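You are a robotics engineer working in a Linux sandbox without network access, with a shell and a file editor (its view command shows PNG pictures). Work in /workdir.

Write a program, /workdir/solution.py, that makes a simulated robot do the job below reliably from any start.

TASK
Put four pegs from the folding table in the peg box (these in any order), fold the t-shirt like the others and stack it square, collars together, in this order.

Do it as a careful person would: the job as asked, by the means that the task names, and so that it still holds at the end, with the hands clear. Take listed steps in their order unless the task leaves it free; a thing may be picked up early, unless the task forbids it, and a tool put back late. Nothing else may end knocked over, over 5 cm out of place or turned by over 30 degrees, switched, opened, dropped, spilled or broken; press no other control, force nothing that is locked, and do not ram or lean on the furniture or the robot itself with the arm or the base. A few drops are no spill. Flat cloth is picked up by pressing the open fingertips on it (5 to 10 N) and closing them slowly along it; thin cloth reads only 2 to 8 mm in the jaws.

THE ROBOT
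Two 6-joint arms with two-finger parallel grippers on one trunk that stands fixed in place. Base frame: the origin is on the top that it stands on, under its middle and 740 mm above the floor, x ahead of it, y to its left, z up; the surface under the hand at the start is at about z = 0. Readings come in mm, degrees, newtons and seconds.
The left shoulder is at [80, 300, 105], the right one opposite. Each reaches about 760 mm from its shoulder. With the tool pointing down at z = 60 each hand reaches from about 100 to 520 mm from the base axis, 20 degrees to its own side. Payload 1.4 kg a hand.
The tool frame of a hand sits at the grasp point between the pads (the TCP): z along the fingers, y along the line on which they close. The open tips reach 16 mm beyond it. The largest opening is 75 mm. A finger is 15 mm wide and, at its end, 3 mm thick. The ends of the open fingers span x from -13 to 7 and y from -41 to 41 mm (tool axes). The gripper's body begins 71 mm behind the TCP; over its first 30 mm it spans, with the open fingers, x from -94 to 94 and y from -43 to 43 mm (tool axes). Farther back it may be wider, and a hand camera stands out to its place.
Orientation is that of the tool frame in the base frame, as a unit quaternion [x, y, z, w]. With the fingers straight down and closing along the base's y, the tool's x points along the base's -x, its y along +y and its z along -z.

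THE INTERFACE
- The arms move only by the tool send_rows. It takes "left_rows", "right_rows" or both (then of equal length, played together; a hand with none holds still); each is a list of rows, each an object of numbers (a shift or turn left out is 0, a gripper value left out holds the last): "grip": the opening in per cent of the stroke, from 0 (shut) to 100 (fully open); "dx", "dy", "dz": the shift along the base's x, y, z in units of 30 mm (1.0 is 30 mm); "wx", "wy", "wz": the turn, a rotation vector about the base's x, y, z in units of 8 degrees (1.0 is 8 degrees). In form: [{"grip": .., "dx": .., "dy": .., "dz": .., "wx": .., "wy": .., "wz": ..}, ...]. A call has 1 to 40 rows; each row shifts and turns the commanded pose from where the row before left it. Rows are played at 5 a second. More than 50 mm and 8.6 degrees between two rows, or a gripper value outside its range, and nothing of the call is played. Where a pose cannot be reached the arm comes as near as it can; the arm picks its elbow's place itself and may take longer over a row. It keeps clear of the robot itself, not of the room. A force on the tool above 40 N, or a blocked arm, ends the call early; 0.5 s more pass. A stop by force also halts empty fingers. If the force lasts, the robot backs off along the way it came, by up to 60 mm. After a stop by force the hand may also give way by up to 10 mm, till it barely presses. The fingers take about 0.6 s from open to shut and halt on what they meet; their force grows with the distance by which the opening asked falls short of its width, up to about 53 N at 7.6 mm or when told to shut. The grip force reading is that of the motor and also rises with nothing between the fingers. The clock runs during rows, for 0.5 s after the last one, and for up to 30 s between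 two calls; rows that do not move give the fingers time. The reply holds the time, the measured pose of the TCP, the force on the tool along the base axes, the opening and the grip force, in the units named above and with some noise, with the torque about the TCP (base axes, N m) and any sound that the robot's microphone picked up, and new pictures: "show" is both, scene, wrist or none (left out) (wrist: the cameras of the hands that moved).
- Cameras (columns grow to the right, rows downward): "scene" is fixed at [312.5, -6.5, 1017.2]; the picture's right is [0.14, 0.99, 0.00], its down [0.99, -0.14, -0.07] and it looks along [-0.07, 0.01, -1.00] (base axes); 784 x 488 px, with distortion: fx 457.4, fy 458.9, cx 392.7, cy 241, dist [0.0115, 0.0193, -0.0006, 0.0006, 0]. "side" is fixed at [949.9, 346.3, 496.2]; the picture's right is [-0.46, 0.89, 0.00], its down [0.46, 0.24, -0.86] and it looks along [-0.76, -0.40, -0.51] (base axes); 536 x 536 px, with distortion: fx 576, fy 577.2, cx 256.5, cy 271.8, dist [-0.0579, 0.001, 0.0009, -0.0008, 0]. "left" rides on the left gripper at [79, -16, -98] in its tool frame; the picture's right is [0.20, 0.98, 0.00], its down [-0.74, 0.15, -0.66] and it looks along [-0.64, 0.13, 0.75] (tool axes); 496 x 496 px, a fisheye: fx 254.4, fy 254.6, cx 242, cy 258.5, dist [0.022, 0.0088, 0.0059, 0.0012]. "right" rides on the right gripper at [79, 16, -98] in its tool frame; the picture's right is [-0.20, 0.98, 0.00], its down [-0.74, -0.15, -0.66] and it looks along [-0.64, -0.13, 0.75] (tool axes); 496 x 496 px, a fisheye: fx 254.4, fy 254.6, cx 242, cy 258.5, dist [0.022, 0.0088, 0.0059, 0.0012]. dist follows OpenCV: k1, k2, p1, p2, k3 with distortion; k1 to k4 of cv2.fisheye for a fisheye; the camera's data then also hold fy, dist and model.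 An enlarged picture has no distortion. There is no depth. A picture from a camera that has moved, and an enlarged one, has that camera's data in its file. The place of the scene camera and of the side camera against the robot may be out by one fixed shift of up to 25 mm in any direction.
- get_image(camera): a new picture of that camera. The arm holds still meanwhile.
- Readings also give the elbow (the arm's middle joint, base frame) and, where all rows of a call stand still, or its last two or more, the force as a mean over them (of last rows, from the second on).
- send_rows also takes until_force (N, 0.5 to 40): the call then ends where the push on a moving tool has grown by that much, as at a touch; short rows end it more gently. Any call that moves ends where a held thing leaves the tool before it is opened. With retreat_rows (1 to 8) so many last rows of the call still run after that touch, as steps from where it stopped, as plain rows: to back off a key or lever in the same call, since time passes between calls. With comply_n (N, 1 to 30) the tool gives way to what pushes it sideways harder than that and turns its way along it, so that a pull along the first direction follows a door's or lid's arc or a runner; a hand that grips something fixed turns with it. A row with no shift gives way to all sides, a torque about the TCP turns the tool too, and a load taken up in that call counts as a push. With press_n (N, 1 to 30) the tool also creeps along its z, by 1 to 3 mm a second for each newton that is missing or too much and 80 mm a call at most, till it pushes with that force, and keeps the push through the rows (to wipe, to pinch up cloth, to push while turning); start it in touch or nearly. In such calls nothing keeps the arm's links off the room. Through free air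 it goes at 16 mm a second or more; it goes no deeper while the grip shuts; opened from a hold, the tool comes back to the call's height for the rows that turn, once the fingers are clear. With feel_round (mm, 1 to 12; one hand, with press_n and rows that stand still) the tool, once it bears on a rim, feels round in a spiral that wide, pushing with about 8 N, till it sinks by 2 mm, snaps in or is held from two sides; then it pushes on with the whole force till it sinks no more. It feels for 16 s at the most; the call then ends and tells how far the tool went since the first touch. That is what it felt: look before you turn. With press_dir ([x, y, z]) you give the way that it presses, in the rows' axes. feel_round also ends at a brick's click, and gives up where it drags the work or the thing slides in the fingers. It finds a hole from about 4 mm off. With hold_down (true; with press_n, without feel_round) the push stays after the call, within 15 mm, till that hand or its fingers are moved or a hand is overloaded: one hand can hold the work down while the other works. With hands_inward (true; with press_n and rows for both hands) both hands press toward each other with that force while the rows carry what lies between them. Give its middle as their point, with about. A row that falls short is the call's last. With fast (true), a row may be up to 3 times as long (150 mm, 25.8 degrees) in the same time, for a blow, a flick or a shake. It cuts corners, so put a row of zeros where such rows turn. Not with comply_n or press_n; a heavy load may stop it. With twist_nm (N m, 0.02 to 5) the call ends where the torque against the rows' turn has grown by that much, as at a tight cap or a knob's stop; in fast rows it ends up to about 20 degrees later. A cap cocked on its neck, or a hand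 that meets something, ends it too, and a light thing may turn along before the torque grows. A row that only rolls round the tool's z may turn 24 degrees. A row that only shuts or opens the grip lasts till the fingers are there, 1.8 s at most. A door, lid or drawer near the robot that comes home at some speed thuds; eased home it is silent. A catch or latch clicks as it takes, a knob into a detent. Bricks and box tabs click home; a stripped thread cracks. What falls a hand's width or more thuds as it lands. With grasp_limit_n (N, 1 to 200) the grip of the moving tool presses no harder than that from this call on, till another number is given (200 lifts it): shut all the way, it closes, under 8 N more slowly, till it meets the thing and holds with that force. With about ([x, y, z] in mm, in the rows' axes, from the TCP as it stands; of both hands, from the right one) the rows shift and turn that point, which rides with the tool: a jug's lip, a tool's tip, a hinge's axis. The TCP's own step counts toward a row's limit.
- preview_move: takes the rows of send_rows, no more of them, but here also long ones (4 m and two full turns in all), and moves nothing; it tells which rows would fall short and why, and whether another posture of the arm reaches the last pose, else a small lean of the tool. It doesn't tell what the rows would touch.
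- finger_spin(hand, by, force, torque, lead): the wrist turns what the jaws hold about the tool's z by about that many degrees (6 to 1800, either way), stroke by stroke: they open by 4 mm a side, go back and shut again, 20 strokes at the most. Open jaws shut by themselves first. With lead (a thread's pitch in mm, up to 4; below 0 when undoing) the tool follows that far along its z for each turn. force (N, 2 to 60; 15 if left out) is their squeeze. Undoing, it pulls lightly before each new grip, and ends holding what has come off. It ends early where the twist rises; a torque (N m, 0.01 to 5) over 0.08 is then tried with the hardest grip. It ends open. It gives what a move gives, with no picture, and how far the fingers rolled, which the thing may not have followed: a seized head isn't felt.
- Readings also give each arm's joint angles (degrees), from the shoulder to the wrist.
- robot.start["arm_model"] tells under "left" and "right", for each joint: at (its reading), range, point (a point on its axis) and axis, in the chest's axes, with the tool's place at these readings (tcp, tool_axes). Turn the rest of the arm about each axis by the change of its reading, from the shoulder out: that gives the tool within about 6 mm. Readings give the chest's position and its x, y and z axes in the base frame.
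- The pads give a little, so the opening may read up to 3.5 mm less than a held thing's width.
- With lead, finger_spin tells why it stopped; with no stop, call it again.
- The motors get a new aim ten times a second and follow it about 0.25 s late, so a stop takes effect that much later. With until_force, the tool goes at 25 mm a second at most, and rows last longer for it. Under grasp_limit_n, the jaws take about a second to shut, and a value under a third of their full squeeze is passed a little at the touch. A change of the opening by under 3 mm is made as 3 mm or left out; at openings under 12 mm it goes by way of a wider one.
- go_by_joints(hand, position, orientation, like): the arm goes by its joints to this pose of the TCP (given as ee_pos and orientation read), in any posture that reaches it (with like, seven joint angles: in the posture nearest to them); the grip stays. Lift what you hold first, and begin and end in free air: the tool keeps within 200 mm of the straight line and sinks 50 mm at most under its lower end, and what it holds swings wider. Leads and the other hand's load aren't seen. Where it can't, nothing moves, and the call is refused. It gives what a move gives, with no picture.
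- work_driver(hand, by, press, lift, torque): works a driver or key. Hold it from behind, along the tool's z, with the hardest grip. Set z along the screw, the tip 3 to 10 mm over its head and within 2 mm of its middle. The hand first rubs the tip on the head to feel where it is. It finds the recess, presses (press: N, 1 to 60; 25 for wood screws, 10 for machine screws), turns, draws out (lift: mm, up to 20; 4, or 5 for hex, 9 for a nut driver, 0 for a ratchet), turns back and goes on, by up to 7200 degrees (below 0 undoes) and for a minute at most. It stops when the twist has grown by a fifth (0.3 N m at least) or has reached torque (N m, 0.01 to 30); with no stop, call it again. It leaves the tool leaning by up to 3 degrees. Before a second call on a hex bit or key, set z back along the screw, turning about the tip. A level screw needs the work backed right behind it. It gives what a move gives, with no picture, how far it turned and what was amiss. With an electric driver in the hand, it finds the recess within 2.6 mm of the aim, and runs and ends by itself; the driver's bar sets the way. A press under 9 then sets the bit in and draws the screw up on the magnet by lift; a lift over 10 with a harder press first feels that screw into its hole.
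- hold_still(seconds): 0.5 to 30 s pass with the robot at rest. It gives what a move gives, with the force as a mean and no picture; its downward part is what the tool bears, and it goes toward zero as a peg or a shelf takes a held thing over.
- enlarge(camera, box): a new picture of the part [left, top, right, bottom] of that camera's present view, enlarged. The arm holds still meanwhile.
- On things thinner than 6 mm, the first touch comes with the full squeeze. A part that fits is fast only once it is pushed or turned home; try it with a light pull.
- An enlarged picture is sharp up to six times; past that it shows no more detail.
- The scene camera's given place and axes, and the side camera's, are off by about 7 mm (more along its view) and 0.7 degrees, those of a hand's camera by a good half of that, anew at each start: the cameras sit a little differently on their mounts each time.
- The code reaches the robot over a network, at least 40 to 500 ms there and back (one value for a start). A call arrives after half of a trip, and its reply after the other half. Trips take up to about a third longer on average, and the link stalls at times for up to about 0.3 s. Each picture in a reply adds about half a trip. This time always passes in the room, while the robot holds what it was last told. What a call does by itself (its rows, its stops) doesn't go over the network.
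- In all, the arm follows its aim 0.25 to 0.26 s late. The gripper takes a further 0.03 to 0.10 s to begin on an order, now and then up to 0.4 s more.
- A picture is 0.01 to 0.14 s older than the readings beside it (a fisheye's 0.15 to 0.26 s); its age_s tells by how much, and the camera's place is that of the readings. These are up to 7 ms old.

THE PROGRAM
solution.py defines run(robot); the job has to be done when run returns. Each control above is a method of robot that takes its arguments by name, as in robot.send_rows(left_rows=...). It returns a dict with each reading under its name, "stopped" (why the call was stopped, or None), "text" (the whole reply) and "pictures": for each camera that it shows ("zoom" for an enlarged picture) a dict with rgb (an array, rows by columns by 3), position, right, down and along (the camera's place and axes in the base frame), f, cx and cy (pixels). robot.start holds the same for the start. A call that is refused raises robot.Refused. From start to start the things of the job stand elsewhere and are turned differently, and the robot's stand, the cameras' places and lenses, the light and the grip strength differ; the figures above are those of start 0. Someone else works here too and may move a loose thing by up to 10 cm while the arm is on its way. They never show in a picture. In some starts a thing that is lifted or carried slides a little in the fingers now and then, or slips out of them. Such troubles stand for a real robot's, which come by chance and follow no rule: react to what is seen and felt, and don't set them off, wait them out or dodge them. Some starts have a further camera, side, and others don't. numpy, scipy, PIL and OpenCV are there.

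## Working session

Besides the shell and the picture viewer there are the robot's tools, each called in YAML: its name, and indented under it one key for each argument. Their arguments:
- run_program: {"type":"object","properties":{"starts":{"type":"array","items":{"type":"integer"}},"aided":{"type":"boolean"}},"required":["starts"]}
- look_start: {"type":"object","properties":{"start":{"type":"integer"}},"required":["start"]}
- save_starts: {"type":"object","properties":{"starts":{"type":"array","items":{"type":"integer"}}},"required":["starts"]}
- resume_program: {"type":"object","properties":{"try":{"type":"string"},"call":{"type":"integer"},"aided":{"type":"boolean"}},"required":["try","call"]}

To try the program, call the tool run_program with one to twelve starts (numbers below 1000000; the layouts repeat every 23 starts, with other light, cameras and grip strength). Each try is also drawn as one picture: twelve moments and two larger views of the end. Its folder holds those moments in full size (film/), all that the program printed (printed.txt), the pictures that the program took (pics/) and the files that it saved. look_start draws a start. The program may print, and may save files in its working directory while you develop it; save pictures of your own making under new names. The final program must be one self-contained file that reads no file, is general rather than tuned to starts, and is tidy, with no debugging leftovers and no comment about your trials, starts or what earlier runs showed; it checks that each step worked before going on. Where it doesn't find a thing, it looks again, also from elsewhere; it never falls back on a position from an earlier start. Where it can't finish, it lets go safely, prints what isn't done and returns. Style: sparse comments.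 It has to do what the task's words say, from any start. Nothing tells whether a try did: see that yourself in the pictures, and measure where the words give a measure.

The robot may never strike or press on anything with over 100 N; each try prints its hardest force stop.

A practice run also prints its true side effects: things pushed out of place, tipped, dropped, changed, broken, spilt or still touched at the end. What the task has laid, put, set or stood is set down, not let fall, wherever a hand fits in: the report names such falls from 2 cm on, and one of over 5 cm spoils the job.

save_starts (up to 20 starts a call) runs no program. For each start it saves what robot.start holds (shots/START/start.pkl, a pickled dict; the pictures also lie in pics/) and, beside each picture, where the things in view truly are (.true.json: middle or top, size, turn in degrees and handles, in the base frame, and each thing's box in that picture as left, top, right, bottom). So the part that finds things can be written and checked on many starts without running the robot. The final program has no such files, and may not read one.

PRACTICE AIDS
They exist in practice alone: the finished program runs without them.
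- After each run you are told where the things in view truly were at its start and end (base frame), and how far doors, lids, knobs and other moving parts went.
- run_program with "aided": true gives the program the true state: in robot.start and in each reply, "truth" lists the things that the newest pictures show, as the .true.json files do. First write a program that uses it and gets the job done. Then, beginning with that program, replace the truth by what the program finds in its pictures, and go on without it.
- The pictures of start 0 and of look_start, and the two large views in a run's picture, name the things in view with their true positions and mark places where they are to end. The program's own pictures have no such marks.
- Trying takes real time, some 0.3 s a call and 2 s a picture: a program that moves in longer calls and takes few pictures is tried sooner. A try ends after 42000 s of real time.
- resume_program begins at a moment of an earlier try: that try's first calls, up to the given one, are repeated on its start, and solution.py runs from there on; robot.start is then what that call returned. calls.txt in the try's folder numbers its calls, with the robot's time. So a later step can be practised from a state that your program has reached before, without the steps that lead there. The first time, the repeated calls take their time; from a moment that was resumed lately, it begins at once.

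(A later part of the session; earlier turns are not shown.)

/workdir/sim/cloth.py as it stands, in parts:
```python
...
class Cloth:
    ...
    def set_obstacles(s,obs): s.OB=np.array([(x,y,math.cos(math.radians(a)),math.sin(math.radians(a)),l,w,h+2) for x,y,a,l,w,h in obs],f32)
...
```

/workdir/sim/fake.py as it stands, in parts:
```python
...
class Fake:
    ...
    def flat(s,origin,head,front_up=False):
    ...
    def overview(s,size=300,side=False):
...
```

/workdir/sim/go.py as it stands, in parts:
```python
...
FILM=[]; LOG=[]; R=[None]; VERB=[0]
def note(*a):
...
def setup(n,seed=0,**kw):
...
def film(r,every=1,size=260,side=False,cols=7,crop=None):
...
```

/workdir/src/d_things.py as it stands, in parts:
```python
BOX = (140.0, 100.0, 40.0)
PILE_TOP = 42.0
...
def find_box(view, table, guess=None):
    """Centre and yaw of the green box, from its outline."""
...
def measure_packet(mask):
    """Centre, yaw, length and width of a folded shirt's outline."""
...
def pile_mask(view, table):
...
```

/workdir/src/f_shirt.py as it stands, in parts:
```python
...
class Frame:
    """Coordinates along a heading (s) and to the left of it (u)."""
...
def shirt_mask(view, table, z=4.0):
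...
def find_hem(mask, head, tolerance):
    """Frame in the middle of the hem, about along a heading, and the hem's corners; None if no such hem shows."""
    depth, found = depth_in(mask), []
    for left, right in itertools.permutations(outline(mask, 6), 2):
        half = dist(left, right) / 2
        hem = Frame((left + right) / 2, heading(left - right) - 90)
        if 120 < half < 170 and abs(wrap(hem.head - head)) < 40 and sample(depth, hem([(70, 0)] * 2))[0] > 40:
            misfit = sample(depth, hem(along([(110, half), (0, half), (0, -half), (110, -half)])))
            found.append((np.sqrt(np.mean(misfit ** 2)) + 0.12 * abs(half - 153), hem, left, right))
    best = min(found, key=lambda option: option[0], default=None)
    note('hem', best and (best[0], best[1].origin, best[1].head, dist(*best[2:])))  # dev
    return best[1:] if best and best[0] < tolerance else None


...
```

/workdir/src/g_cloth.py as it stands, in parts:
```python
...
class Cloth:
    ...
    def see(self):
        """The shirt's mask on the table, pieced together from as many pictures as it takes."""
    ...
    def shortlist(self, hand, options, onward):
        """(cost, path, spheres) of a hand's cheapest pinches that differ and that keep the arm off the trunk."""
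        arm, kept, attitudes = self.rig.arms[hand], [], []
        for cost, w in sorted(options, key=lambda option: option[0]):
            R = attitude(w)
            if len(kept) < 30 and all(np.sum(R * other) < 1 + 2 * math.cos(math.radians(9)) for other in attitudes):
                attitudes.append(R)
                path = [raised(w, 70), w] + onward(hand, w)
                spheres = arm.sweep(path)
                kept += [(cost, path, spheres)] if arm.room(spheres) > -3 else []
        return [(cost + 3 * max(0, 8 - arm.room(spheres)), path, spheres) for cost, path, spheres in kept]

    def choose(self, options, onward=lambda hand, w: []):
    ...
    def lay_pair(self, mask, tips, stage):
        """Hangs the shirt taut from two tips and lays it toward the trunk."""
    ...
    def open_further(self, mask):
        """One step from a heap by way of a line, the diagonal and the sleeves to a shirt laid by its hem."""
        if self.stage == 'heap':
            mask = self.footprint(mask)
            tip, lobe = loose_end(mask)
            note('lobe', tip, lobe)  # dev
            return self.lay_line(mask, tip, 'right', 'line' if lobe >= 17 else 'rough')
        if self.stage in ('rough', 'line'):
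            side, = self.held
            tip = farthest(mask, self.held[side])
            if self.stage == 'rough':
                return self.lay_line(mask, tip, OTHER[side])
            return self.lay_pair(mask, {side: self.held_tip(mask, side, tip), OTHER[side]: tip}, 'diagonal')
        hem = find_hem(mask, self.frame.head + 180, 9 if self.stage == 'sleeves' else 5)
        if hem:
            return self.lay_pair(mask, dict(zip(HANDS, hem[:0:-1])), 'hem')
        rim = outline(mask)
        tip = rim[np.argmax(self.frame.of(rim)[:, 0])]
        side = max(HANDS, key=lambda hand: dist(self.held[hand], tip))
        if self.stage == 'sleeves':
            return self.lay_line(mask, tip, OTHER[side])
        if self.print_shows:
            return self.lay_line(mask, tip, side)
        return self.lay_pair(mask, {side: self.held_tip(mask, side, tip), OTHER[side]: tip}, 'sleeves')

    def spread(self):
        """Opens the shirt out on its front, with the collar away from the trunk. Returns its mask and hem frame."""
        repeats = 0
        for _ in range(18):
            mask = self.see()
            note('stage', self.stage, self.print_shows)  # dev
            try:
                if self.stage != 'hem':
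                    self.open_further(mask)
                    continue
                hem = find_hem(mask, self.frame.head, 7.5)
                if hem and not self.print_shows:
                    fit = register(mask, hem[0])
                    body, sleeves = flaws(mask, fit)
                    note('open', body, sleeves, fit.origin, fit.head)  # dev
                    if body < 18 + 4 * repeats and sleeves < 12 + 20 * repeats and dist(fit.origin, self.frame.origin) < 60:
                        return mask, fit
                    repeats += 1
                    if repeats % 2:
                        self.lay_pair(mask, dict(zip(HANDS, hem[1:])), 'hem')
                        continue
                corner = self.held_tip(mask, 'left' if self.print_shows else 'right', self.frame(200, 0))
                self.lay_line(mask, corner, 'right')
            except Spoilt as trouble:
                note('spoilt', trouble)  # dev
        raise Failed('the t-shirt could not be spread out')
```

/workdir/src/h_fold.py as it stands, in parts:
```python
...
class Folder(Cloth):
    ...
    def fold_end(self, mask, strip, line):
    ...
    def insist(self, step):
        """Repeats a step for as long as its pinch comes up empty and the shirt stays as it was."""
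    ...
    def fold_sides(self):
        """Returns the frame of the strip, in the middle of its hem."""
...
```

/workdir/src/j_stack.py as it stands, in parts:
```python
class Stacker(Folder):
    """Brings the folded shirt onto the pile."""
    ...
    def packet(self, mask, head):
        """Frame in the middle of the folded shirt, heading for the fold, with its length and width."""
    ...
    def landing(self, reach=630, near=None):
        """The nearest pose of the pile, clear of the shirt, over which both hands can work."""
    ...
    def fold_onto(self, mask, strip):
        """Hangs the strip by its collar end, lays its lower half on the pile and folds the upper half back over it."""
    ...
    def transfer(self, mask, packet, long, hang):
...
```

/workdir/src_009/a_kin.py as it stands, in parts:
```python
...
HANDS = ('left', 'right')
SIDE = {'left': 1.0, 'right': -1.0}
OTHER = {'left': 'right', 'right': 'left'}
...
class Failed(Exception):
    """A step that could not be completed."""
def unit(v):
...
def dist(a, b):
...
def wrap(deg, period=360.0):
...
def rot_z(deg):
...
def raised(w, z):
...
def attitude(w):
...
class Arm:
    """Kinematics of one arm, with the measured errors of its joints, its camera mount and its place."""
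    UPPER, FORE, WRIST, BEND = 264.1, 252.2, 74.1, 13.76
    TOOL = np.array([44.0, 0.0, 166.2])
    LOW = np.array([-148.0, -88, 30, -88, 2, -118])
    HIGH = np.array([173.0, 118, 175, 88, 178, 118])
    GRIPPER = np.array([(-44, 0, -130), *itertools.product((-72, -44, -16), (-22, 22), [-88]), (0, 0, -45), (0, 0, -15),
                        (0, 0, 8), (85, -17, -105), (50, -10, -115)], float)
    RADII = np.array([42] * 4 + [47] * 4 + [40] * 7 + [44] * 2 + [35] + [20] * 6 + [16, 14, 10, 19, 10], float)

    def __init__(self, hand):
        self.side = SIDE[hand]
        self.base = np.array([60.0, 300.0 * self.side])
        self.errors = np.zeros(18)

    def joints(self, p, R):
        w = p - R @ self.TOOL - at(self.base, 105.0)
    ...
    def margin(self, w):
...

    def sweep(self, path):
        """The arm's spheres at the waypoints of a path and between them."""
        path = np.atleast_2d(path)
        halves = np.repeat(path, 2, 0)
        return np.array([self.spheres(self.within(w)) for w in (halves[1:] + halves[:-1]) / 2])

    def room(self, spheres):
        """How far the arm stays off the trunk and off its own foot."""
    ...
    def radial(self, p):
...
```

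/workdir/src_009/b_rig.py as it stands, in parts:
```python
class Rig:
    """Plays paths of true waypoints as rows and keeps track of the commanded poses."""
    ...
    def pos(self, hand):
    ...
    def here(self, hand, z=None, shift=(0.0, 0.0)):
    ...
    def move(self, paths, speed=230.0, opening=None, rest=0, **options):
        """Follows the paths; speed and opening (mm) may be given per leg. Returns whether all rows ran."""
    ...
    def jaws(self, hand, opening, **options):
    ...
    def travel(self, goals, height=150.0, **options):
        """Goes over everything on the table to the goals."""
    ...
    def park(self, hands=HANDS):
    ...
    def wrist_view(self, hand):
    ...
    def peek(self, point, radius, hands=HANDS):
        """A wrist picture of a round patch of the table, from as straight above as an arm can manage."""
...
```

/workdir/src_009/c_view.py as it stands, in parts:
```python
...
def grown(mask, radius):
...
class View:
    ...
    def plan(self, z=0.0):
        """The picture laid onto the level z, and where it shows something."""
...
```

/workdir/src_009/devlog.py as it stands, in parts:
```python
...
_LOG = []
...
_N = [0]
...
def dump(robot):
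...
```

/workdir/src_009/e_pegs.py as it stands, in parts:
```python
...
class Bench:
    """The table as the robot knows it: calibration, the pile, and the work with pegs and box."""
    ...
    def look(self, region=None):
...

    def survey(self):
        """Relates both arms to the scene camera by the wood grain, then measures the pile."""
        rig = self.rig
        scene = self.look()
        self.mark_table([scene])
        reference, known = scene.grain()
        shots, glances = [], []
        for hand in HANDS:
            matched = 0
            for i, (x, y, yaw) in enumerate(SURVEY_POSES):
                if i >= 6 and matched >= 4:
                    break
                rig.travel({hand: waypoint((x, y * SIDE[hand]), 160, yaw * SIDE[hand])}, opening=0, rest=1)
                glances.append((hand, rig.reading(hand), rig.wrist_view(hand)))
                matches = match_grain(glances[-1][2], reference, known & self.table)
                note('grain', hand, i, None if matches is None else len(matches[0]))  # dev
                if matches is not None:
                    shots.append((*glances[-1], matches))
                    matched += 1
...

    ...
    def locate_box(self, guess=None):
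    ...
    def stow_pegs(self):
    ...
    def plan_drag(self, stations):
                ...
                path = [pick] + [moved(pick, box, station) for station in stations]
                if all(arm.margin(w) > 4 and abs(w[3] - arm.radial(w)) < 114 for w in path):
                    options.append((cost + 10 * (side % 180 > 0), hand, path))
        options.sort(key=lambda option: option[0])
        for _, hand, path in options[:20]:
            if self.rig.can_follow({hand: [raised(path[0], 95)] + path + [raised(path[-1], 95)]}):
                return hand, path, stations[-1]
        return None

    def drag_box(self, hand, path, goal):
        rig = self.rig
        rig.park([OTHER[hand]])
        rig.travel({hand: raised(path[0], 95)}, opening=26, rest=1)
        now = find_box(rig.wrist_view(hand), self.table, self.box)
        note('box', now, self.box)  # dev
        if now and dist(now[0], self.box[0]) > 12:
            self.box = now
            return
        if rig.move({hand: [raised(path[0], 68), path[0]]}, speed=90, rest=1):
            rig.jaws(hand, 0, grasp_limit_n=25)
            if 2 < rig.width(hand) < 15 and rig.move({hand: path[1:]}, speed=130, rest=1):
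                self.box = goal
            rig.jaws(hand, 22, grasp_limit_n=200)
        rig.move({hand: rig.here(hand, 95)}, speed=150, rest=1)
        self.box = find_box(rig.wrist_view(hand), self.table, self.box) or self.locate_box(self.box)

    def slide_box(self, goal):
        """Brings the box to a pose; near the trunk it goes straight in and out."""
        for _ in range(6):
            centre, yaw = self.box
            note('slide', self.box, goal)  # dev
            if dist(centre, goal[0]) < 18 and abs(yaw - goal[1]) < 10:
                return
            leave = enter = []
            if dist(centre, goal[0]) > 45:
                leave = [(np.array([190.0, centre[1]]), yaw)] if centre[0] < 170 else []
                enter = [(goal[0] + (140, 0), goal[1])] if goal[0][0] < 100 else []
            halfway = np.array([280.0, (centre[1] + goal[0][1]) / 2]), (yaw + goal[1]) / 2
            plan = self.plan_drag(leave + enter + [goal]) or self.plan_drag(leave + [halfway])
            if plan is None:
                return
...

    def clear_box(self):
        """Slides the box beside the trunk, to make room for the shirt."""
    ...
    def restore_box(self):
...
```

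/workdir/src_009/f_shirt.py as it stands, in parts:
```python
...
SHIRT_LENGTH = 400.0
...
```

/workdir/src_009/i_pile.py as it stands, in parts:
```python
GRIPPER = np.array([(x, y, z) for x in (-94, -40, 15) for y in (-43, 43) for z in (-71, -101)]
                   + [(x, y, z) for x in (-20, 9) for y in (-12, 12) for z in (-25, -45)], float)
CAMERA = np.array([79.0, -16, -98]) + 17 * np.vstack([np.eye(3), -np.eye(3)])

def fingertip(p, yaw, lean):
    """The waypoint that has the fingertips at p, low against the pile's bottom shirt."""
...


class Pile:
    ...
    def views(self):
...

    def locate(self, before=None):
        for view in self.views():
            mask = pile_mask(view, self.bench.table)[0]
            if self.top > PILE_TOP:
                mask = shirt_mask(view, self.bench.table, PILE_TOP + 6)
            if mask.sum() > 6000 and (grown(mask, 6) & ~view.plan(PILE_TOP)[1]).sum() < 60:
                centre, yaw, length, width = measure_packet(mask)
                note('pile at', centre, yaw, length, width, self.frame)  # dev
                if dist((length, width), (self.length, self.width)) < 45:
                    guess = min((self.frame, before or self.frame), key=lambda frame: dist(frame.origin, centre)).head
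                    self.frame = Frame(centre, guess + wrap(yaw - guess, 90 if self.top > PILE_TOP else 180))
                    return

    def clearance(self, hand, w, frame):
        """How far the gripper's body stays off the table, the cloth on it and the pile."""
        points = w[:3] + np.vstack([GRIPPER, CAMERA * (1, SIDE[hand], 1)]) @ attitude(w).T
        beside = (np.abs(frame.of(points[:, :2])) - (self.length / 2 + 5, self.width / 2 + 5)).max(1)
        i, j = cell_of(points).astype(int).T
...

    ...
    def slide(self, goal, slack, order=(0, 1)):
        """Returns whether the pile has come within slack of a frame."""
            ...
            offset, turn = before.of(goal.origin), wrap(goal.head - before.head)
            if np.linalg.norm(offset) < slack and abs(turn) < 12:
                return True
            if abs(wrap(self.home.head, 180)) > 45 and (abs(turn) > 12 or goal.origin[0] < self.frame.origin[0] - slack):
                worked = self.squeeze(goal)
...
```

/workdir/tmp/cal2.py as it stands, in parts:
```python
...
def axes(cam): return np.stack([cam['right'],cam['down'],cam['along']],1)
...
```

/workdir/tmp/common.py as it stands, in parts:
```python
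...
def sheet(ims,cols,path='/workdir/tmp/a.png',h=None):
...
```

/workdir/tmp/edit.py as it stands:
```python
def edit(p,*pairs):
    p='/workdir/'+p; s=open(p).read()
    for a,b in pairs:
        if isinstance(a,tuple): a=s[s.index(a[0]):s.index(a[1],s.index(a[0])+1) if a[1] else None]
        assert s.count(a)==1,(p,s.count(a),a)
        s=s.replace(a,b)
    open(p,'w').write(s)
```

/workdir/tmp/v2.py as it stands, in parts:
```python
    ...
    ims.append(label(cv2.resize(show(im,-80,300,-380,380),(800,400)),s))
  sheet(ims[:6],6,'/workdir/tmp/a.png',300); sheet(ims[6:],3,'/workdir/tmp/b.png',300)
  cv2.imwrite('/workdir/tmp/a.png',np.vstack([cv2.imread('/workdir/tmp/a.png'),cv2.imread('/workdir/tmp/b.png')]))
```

View /workdir/tmp/a.png

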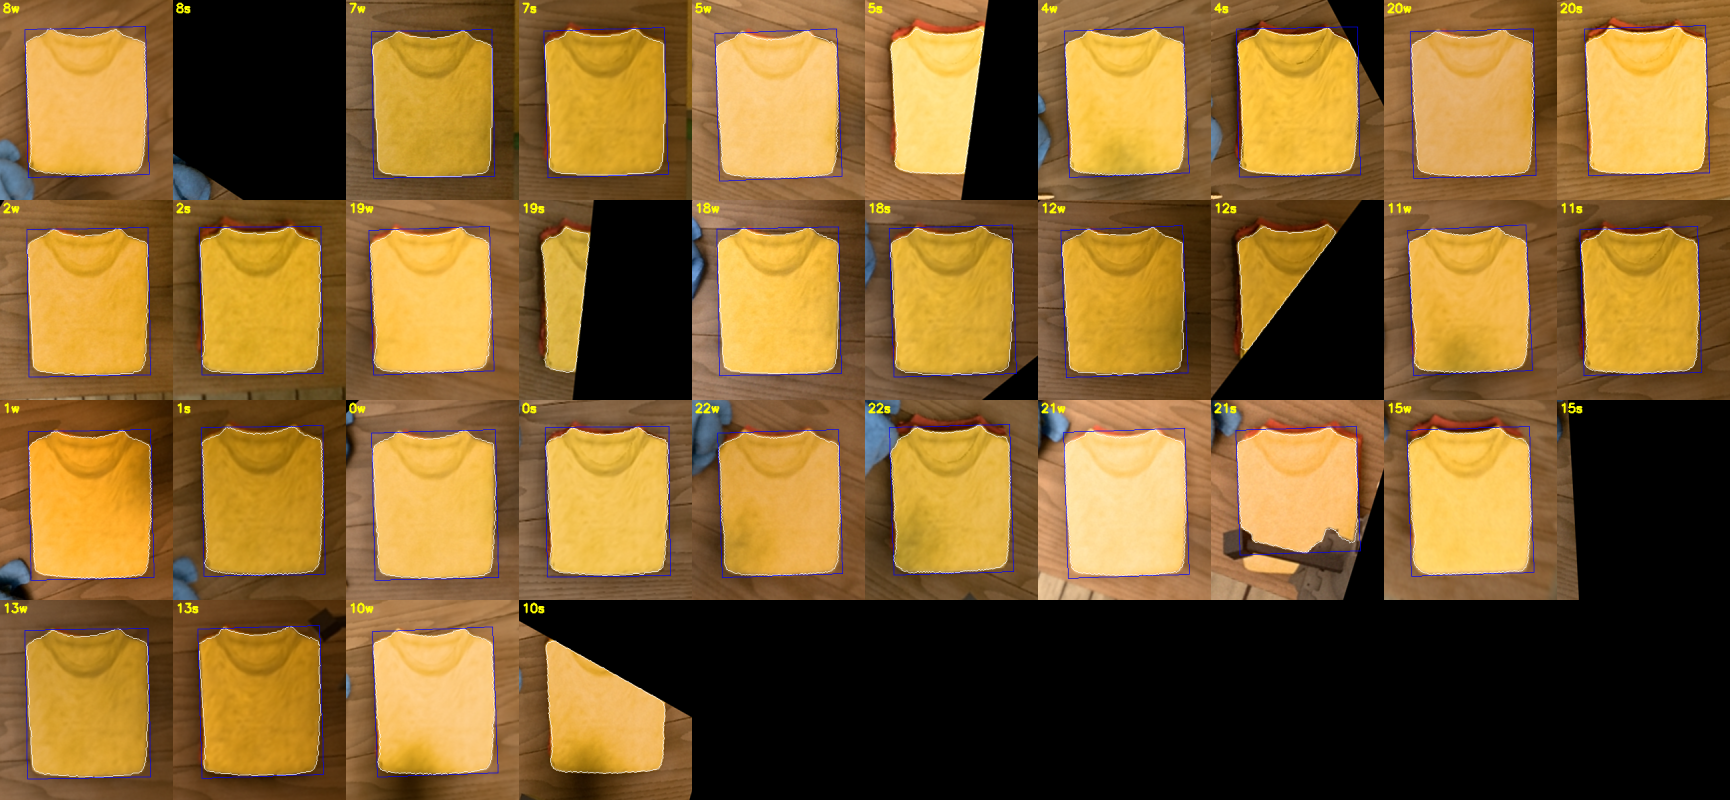

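```bash
cd /workdir; python3 - <<'E'
import sys; sys.path.insert(0,'tmp')
from edit import edit
edit('src/a_kin.py',
("    RADII = np.array(","""    SHELL = np.vstack([list(itertools.product((-94, -67, -40, -12, 15), (-43, 0, 43), (-71, -101))),
                       list(itertools.product((-20, 9), (-12, 12), (-25, -45))), (79, -16, -98) + 17 * np.vstack([np.eye(3), -np.eye(3)])])
    RADII = np.array("""),
("    def sweep(self, path):",'''    def shell(self, w):
        """Points on the gripper's body and camera."""
        return w[:3] + self.SHELL * (1, self.side, 1) @ attitude(w).T

    def sweep(self, path):'''))
edit('src/i_pile.py',
(("GRIPPER = ","def fingertip"),""),
("        points = w[:3] + np.vstack([GRIPPER, CAMERA * (1, SIDE[hand], 1)]) @ attitude(w).T\n","        points = self.rig.arms[hand].shell(w)\n"),
(("    def locate(","    def clearance"),'''    def locate(self, before=None):
        loaded = self.top > PILE_TOP
        for view in self.views():
            mask = shirt_mask(view, self.bench.table, PILE_TOP + 6) if loaded else pile_mask(view, self.bench.table)[0]
            if mask.sum() > 6000 and (grown(mask, 6) & ~view.plan(PILE_TOP)[1]).sum() < 60:
                centre, yaw, length, width = measure_packet(mask)
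                note('pile at', centre, yaw, length, width, self.frame)  # dev
                if dist((length, width), (self.length, self.width)) < (60 if loaded else 16):
                    guess = min((self.frame, before or self.frame), key=lambda frame: dist(frame.origin, centre)).head
                    self.frame = Frame(centre, guess + wrap(yaw - guess, 90 if loaded else 180))
                    break
        self.bench.pile = self.frame.origin, self.frame.head + 180, self.length, self.width

'''),
("""            if np.linalg.norm(offset) < slack and abs(turn) < 12:
                return True
            if abs(wrap(self.home.head, 180)) > 45 and""","""            across = abs(wrap(self.home.head, 180)) > 45
            if np.linalg.norm(offset) < slack and abs(turn) < (12 if across else 25):
                return True
            if across and"""))
edit('src/e_pegs.py',
("    def survey(self):",'''    def headroom(self, hand, w):
        """How far the gripper's body stays off the box and the pile."""
        points, gaps = self.rig.arms[hand].shell(w), []
        for centre, yaw, length, width, top in ((*self.box, *BOX), (*self.pile, PILE_TOP)):
            beside = np.abs((points[:, :2] - centre) @ rot_z(yaw)[:2, :2]) - (length / 2, width / 2)
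            gaps.append(np.c_[beside, points[:, 2] - top].max(1).min())
        return min(gaps)

    def survey(self):'''),
("""                if all(arm.margin(w) > 4 and abs(w[3] - arm.radial(w)) < 114 for w in path):
                    options.append((cost + 10 * (side % 180 > 0), hand, path))
        options.sort(key=lambda option: option[0])
        for _, hand, path in options[:20]:
""","""                if all(arm.margin(w) > 4 and abs(w[3] - arm.radial(w)) < 114 for w in path):
                    crowding = max(0, 6 - arm.room(arm.sweep([raised(pick, 95)] + path + [raised(path[-1], 95)])))
                    options.append((cost + 10 * (side % 180 > 0) + 4 * crowding, hand, path))
        options.sort(key=lambda option: option[0])
        for _, hand, path in options[:20]:
"""),
(("    def drag_box","    def slide_box"),'''    def drag_box(self, hand, path, goal):
        rig = self.rig
        rig.park([OTHER[hand]])
        rig.travel({hand: raised(path[0], 95)}, opening=32, rest=1)
        if not self.box_stands(hand):
            return
        outward = unit(path[0][:2] - self.box[0])
        for offset in (0, 10, -10):
            pick = path[0] + np.r_[offset * outward, 0, 0, 0, 0]
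            rig.move({hand: [raised(pick, 72), pick]}, speed=70, rest=1)
            note('wall', offset, rig.pos(hand) - pick[:3])  # dev
            if rig.pos(hand)[2] < pick[2] + 9:
                rig.jaws(hand, 0, grasp_limit_n=25)
                if 2 < rig.width(hand) < 15 and rig.move({hand: path[1:]}, speed=130, rest=1):
                    self.box = goal
                rig.jaws(hand, 22, grasp_limit_n=200)
                break
            rig.move({hand: raised(pick, 72)})
        rig.move({hand: rig.here(hand, 95)}, speed=150, rest=1)
        self.box_stands(hand)

    def box_stands(self, hand):
        """Whether the box is where it is thought to be; if not, its pose is put right."""
        now = find_box(self.rig.wrist_view(hand), self.table, self.box) or self.locate_box(self.box)
        note('box', now, self.box)  # dev
        if dist(now[0], self.box[0]) < 15 and abs(now[1] - self.box[1]) < 10:
            return True
        self.box = now
        return False

'''))
edit('src/g_cloth.py',
("""                kept += [(cost, path, spheres)] if arm.room(spheres) > -3 else []
        return [(cost + 3 * max(0, 8 - arm.room(spheres)), path, spheres) for cost, path, spheres in kept]
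""","""                room = min(arm.room(spheres), self.bench.headroom(hand, w), self.bench.headroom(hand, path[-1]))
                kept += [(cost + 3 * max(0, 8 - room), path, spheres)] if room > -3 else []
        return kept
"""),
("and that keep the arm off the trunk","and that keep the arm clear"))
E
cat > src/exp8.py <<'E'

def truth_now(rig):
    T={}
    for e in _LOG[::-1]:
        if e[0] in('get_image','enlarge'):
            for t in e[2].get('truth') or []: T.setdefault(t['name'],t)
            break
    return T
def record(c,tag,p=None,radius=150):
    rig=c.rig
    if p is not None: rig.peek(np.array(p,float),radius)
    T=truth_now(rig)
    note('TRUTH',tag,_N[0],[(n[:10],t['centre'],t.get('size'),t.get('yaw')) for n,t in T.items() if 'shirt' in n])
def checkpoint(c,tag):
    c.rig.park(); B=c.bench; rig=c.rig
    _LOG.append(('state',dict(tag=tag,call=_N[0],errors={h:rig.arms[h].errors for h in HANDS},scene_error=rig.scene_error,homes=rig.homes,limits=B.limits,pile=B.pile,box=B.box,box_home=B.box_home,
        home=(c.pile.home.origin,c.pile.home.head),frame=(c.frame.origin,c.frame.head),stage=c.stage,held=c.held,aim=dict(rig.aim),sent=dict(rig.sent)),{}))
    note('CHECKPOINT',tag,_N[0])
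def run(robot):
    T0=time.time()
    try:
        rig=Rig(robot); B=Bench(rig); B.survey()
        try: B.stow_pegs(); B.clear_box()
        except Failed as e: note('FAILED',e); print(e)
        c=Stacker(B); P=c.pile; short=P.home.origin[0]>620
        key=min(VARIANTS,key=lambda k:dist(k,P.home.origin)); var,c.style=VARIANTS[key]; note('VARIANT',var,c.style,time.time()-T0)
        checkpoint(c,'heap'); spread=c.spread; further=c.open_further
        def timed(mask):
            if time.time()-T0>50*60: raise Failed('time')
            return further(mask)
        def spread2():
            r=spread(); checkpoint(c,'spread'); note('TIME',time.time()-T0); return r
        c.open_further=timed; c.spread=spread2
        try:
            for attempt in range(3):
                try: mask,strip,wide=c.fold_sides(); break
                except Spoilt as e: note('SPOILT',e)
            else: raise Failed('folds')
            checkpoint(c,'strip'); record(c,'strip',strip(300,0),150)
            if var!='i':
                c.insist(lambda m:c.fold_end(m,strip,SHIRT_LENGTH-P.length-3))
                mask=c.see(); pk,long,wide=c.packet(mask,strip.head); note('packet',pk,long,wide,time.time()-T0); checkpoint(c,'packet'); record(c,'packet',pk.origin)
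            P.cloth=grown(mask,4); P.locate()
            goal=c.landing() if var=='i' else c.landing(640,pk(long/2+150,0))
            note('slid',P.slide(goal,25),P.frame); record(c,'slid'); checkpoint(c,'slid')
            c.insist((lambda m:c.fold_onto(m,strip)) if var=='i' else lambda m:c.transfer(m,pk,long,var=='H'))
            checkpoint(c,'stacked'); record(c,'stacked',P.frame.origin); P.top=62; P.cloth[:]=False; P.locate()
        except (Failed,Spoilt) as e: note('FAILED',e); print(e)
        if dist(P.frame.origin,P.home.origin)>30 or abs(P.frame.head-P.home.head)>12:
            if short: note('back1',P.slide(Frame(P.home(0,-90),P.home.head),30),P.frame)
            note('back',P.slide(P.home,25,(1,0)),P.frame); record(c,'back',P.frame.origin)
        B.restore_box(); B.look(); note('END',time.time()-T0)
    except Exception as e:
        import traceback; note(traceback.format_exc()); print(repr(e)[:100])
    finally: dump(robot)
def V(var,corner,end,sweep): return var,dict(corner=corner,end=end,sweep=sweep)
VARIANTS={(452,347):V('i',90,(0,35,16,64),9),(358,371):V('i',0,(0,35,16,64),35),(491,451):V('i',90,(90,35,10,64),9),(424,407):V('i',0,(90,24,10,66),25),
 (416,447):V('i',90,(45,35,14,72),25),(460,422):V('i',0,(0,26,11,64),25),(363,375):V('i',90,(90,24,12,66),9),(314,374):V('i',0,(45,26,11,74),9),
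 (681,-121):V('H',90,(0,35,16,64),35),(710,-77):V('D',0,(90,24,10,66),25),(691,-65):V('D',90,(45,35,14,72),25),(720,-133):V('H',0,(0,26,11,64),25)}
E
./build.sh exp8; cat sim/go.py; sed -n 80,200p sim/fake.py; cat sim/t2.py
```

```text
1892 solution.py
import sys,glob,time,pickle; sys.path.insert(0,'/workdir/sim')
from fake import *
for f in sorted(glob.glob('/workdir/src/[a-j]_*.py')): exec(compile(open(f).read(),f,'exec'))
def _fmt(x):
    if isinstance(x, np.ndarray): return np.round(x).astype(int).tolist()
    if isinstance(x, (float, np.floating)): return round(float(x), 1)
    if isinstance(x, (list, tuple)): return [_fmt(y) for y in x]
    if isinstance(x, Frame): return _fmt([x.origin,x.head])
    if isinstance(x, dict): return {k: _fmt(y) for k, y in x.items()}
    return x
FILM=[]; LOG=[]; R=[None]; VERB=[0]
def note(*a):
    if a[0]=='mask': FILM.append(label(R[0].overview(260),len(FILM))); return
    LOG.append(a)
    if VERB[0]>1 or VERB[0] and a[0] not in('stretch','lacking','pinch'): print(*[_fmt(x) for x in a])
def setup(n,seed=0,**kw):
    r=R[0]=Fake(n,seed,**kw); rig=Rig(r); b=Bench(rig); b.limits=r.lim.astype(float); b.table=((GRID>r.lim[0])&(GRID<r.lim[1])).all(-1); b.pile=r.pile
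    return r,rig,b
def film(r,every=1,size=260,side=False,cols=7,crop=None):
    ims=[]; keep=r.c.p.copy()
    for t,p,hands in r.film[::every]:
        r.c.X[:,:3]=p; im=r.overview(size,side).copy(); k=size/860
        for h,q in hands.items():
            if not side: cv2.circle(im,(int(size*.55-q[1]*k),int(size*.5-(q[0]-400)*k)),3,(255,0,0),-1)
        if crop: im=im[int(size*crop[0]):int(size*crop[1]),int(size*crop[2]):int(size*crop[3])]
        ims.append(label(im,f'{t:.1f} '+' '.join(str(int(q[2])) for q in hands.values())))
    r.c.X[:,:3]=keep; sheet(ims,cols)
        if not s.sleep:
            c.advance(.02,T)
            s.still=getattr(s,'still',0)+1 if not T and (c.speed()<25 or not near) else 0
            if s.still>25: s.sleep=True; c.O[:]=c.X
            if s.rec and int(round(s.t/.02))%s.rec==0: s.film.append((s.t,c.p.copy(),{h:P[h][0] for h in H}))
    def reply(s,**pics):
        r=dict(time=round(s.t,1),stopped=None,text='',pictures=pics)
        for h in H: r.update({h+'_ee_pos':s.pose[h][0].tolist(),h+'_orientation':s.pose[h][1].as_quat().tolist(),h+'_width':round(float(s.w[h]),1),h+'_ft_force':[0,0,0]})
        return r
    def send_rows(s,fast=False,**kw):
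        n=max(len(kw.get(h+'_rows',[])) for h in H); assert 1<=n<=40; K={}; G={}
        for h in H:
            K[h]=[s.cmd[h]]; G[h]=[]
            for r in kw.get(h+'_rows',[{}]*n):
                d=30*np.array([r.get(k,0) for k in('dx','dy','dz')]); a=8*np.array([r.get(k,0) for k in('wx','wy','wz')])
                assert np.linalg.norm(d)<=(150 if fast else 50) and np.linalg.norm(a)<=(25.8 if fast else 8.6),(d,a)
                K[h].append((K[h][-1][0]+d,Rot.from_rotvec(a,degrees=True)*K[h][-1][1])); s.wc[h]=r['grip']*.75 if 'grip' in r else s.wc[h]; G[h].append(s.wc[h])
            s.cmd[h]=K[h][-1]; assert len(G[h])==n
        W0=dict(s.w); N=10*n+38
        if s.sleep and all(min(k[0][2] for k in K[h])>130 for h in H) and not any(s.hold.values()):
            s.t+=N*.02; s.pose=dict(s.cmd); s.w=dict(s.wc); return s.reply()
        t=(np.arange(N)+1)/10; P={}
        from scipy.spatial.transform import Slerp
        for h in H:
            pp=np.array([k[0] for k in K[h]]); ts=[np.clip(t-1.25+o,0,n) for o in(-.5,0,.5)]
            P[h]=(np.mean([np.stack([np.interp(u,range(n+1),pp[:,j]) for j in range(3)],1) for u in ts],0),Slerp(range(n+1),Rot.concatenate([k[1] for k in K[h]]))(ts[1]))
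        for i in range(N): s.tick({h:(P[h][0][i],P[h][1][i]) for h in H},{h:G[h][min(n-1,(i-5)//10)] if i>=5 else (W0[h] if not s.hold[h] else 0) for h in H})
        return s.reply()
    def hold_still(s,seconds):
        for i in range(int(seconds/.02)): s.tick(s.cmd,s.wc)
        return s.reply()
    def preview_move(s,**kw): return dict(text='ok')
    def render(s,cam,shape):
        v,u=np.indices(shape); a=(u-cam['cx'])/cam['f']; b=(v-cam['cy'])/cam.get('fy',cam['f']); r=np.hypot(a,b)+1e-9; k=cam.get('dist')
        if cam.get('model')=='fisheye':
            t=r/(1+k[0]*r*r); t=r/(1+k[0]*t*t+k[1]*t**4); d=np.stack([a/r*np.sin(t),b/r*np.sin(t),np.cos(t)],-1)
        else:
            g=1 if k is None else 1+k[0]*r*r+k[1]*r**4; d=np.stack([a/g,b/g,np.ones(shape)],-1)
        d=d@np.stack([cam['right'],cam['down'],cam['along']]); o=np.array(cam['position'],float); sl=d[...,:2]/np.maximum(-d[...,2:],1e-3)
        p=o[:2]+sl*o[2]; im=np.where(((p>s.lim[0])&(p<s.lim[1])).all(-1)[...,None],(160,118,85),(150,150,140)).astype(np.uint8)
        q=(o[:2]+sl*(o[2]-36)-s.pile[0])@np.array([wy(s.pile[1]),wy(s.pile[1]+90)]).T; au=np.abs(q[...,1])
        im[(au<90.5)&(q[...,0]>-109.5)&(q[...,0]<109.5-np.interp(au,[0,30,55,91],[14,11,0,14]))]=(235,185,60)
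        c=s.c; P=c.p.astype(float); uv=np.round(np.clip(project(cam,P),-2000,2000)*16).astype(np.int32); T=c.tri
        n=np.cross(P[T[:,1]]-P[T[:,0]],P[T[:,2]]-P[T[:,0]]); n/=np.linalg.norm(n,axis=1)[:,None]+1e-9; m=P[T].mean(1); front=((o-m)*n).sum(1)*s.FRONT>0
        col=(0.5+0.5*np.abs(n[:,2]))[:,None]*(90,145,215); tu=c.uv[T].mean(1); col[front&(np.abs(tu[:,0])<12)&(tu[:,1]>28)&(tu[:,1]<42)]=(200,40,50)
        if s.debug: col[front]*=(1,1.25,.9); col[tu[:,1]>388]*=.6; col[np.abs(tu[:,0])>165]*=(1.7,1,1)
        for i in np.argsort(-np.linalg.norm(m-o,axis=1)):
            if m[i,2]>-30: cv2.fillConvexPoly(im,uv[T[i]],col[i].tolist(),8,4)
        return cv2.GaussianBlur(im,(0,0),.6)
    FRONT=1; debug=False
    def get_image(s,camera):
        p=dict(s.start['pictures'][camera])
        if camera in H:
            R=(s.pose[camera][1]*s.home[camera][1].inv()).as_matrix()
            p['position']=s.pose[camera][0]+R@(np.array(p['position'])-s.home[camera][0])
            for k in('right','down','along'): p[k]=R@np.array(p[k])
        p['rgb']=s.render(p,p['rgb'].shape[:2]); return dict(pictures={camera:p},text='')
    def enlarge(s,camera,box):
        p={k:v for k,v in s.start['pictures'][camera].items() if k not in('dist','fy','model')}; z=min(784/(box[2]-box[0]),488/(box[3]-box[1]))
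        p.update(f=p['f']*z,cx=(p['cx']-(box[0]+box[2])/2)*z+392,cy=(p['cy']-(box[1]+box[3])/2)*z+244); p['rgb']=s.render(p,(488,784))
        return dict(pictures={'zoom':p},text='')
    def overview(s,size=300,side=False):
        k=size/860; cam=dict(position=[400,0,5000],right=[0,-1,0],down=[-1,0,0],along=[0,0,-1],f=5000*k,cx=size*.55,cy=size*.5)
        if side: cam=dict(position=[400+3500,0,3700],right=[0,1,0],down=[.707,0,-.707],along=[-.707,0,-.707],f=5000*k,cx=size*.55,cy=size*.5)
        s.debug=True; im=s.render(cam,(size,int(size*1.1))); s.debug=False; return im
from go import *
VERB[0]=int(os.environ.get('V',1))
rows=[]
for n,seed in eval(sys.argv[1]):
    FILM.clear(); r,rig,b=setup(n,seed); t=time.time(); c=Cloth(b)
    try: c.spread()
    except Failed as e: print(e)
    print(n,seed,'looks',len(FILM),'awake',round(r.awake),'real',round(time.time()-t)); rows+=(FILM+[FILM[0]*0]*7)[:7]
sheet(rows,7)
```

```bash
cd /workdir/sim; sed -i 's/b.pile=r.pile$/b.pile=r.pile; b.box=(np.array([31.,-124]),180.)/' go.py; cat > t9.py <<'E'
from go import *
VERB[0]=1
n=int(sys.argv[1]); r,rig,b=setup(n,1); t=time.time(); c=Stacker(b); c.snap=lambda:None
try:
    mask,strip,wide=c.fold_sides()
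    P=c.pile; P.cloth=grown(mask,4); goal=c.landing()
    r.pile=(goal.origin,goal.head+180,219.,181.); m=r.lim.mean(0); d=(r.lim[1]-r.lim[0])/2; r.c.set_obstacles([(*m,0,*d,0),(*r.pile[0],r.pile[1],110,91,42)]); P.frame=goal; P.locate()
    r.rec=20; c.fold_onto(mask,strip); rig.park(); FILM.append(r.overview(260))
except (Failed,Spoilt) as e: print(repr(e))
print('real',round(time.time()-t)); sheet(FILM,7,'/workdir/tmp/b.png')
if r.film: film(r,side=True,cols=8)
E
timeout 560 python3 t9.py 0 2>&1 | cut -c1-200 | tail -60
```

```text
stage heap False
lobe [450, 182] 12.2
try 3.8 [3.8]
stage rough False
try 10.5 [10.5]
stage line False
try 11.0 [8.4, 2.6]
lay 414.5 95 530
stage diagonal False
hem [15.3, [337, -96], -218.8, 303.0]
try 6.4 [3.7, 2.7]
lay 292.8 25 460
stage sleeves False
hem [18.0, [460, 18], -164.9, 323.1]
try 4.7 [4.7]
stage line False
try 5.7 [3.1, 2.6]
lay 381.9 25 460
stage diagonal False
hem [21.1, [258, -100], -209.6, 266.9]
try 5.1 [3.1, 2.0]
lay 263.1 25 460
stage sleeves False
hem [14.3, [443, 52], -154.5, 301.5]
try 10.9 [10.9]
stage line False
try 6.0 [2.9, 3.1]
lay 442.5 85 520
stage diagonal False
hem [22.0, [413, -40], -197.3, 276.4]
try 5.7 [3.7, 2.0]
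lay 407.2 80 515
stage sleeves False
hem [13.6, [500, 30], -175.9, 276.7]
try 7.3 [7.3]
stage line False
try 5.2 [2.6, 2.6]
lay 390.9 25 460
stage diagonal False
hem [38.1, [394, -20], -150.6, 252.5]
try 5.6 [2.5, 3.1]
lay 402.2 65 500
stage sleeves False
hem [12.0, [484, 32], -179.2, 292.0]
try 7.4 [7.4]
stage line False
try 5.5 [2.8, 2.7]
lay 389.6 25 460
stage diagonal False
hem [14.6, [333, 93], -141.5, 324.5]
try 5.3 [2.1, 3.3]
lay 318.6 25 460
stage sleeves False
hem [12.8, [444, 55], -165.7, 274.6]
try 6.8 [6.8]
stage line False
try 5.5 [2.5, 3.0]
lay 441.9 60 495
Failed('the t-shirt could not be spread out')
real 142
```

View /workdir/tmp/b.png

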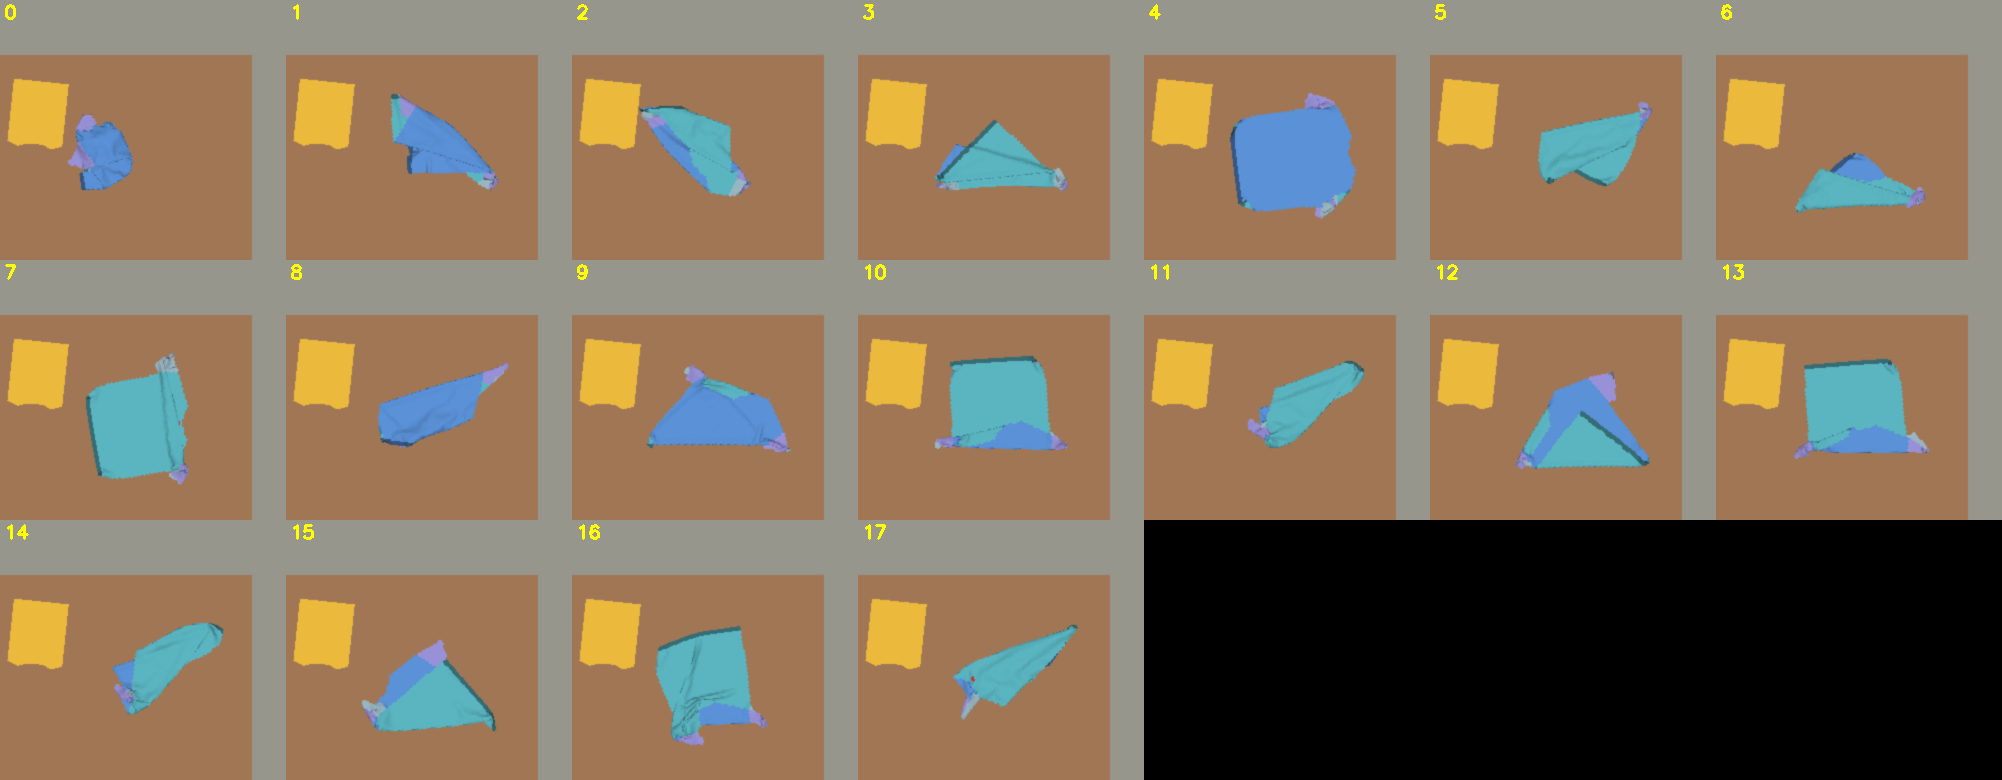

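```bash
cd /workdir; python3 - <<'E'
import sys; sys.path.insert(0,'tmp')
from edit import edit
edit('src/f_shirt.py',
('''"""Frame in the middle of the hem, about along a heading, and the hem's corners; None if no such hem shows."""''','''"""Frame in the middle of the hem, expected to head one way, and the hem's corners; None if no hem shows."""'''),
("120 < half < 170 and abs(wrap(hem.head - head)) < 40 and sample","120 < half < 170 and sample"),
("+ 0.12 * abs(half - 153), hem","+ 0.12 * abs(half - 153) + 4 * (abs(wrap(hem.head - head)) > 40), hem"))
edit('src/g_cloth.py',
("""            return self.lay_pair(mask, dict(zip(HANDS, hem[:0:-1])), 'hem')
        rim""","""            lead = (hem[1] - hem[2]) @ self.frame.axes[1]
            swap = self.print_shows if abs(lead) < 130 else lead < 0
            return self.lay_pair(mask, dict(zip(HANDS, hem[:0:-1] if swap else hem[1:])), 'hem')
        rim"""),
("if hem and not self.print_shows:","if hem and abs(wrap(hem[0].head - self.frame.head)) < 30 and not self.print_shows:"))
E
cd sim; python3 - <<'E'
s=open('t9.py').read()
s=s.replace("setup(n,1)","setup(n,1,heap='none')").replace("try:\n    mask","r.flat(c.frame(25,0),c.frame.head); c.stage='hem'; c.style=dict(corner=int(sys.argv[2]),end=eval(sys.argv[3]),sweep=20)\ntry:\n    mask")
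open('t9.py','w').write(s)
E
timeout 560 python3 t9.py 0 0 '(90,24,10,66)' 2>&1 | cut -c1-200 | tail -40
```

```text
frame [132, -10] 0 1.5
stage hem False
hem [3.1, [159, -12], 0.4, 304.0]
open 4.5 -18.2 [125, -10] 0.1
try 27.3 [2.7, 24.6]
turned {'left': [-3, 1, 0], 'right': [3, -1, 0]}
left folded [125, -9] -0.3 81.9 84.7
try 38.1 [24.3, 13.9]
turned {'right': [0, 0, 0], 'left': [0, 0, 0]}
strip [356, -12] -0.4 398.1 175.3
landing [[418, 215], -6.0] 73.2
pile at [419, 215] 174.0 220.5 184.1 [[418, 215], -6.0]
try 51.4 [32.5, 18.0]
laid {'left': [0, 0, 0], 'right': [0, 0, 0]}
real 23
```

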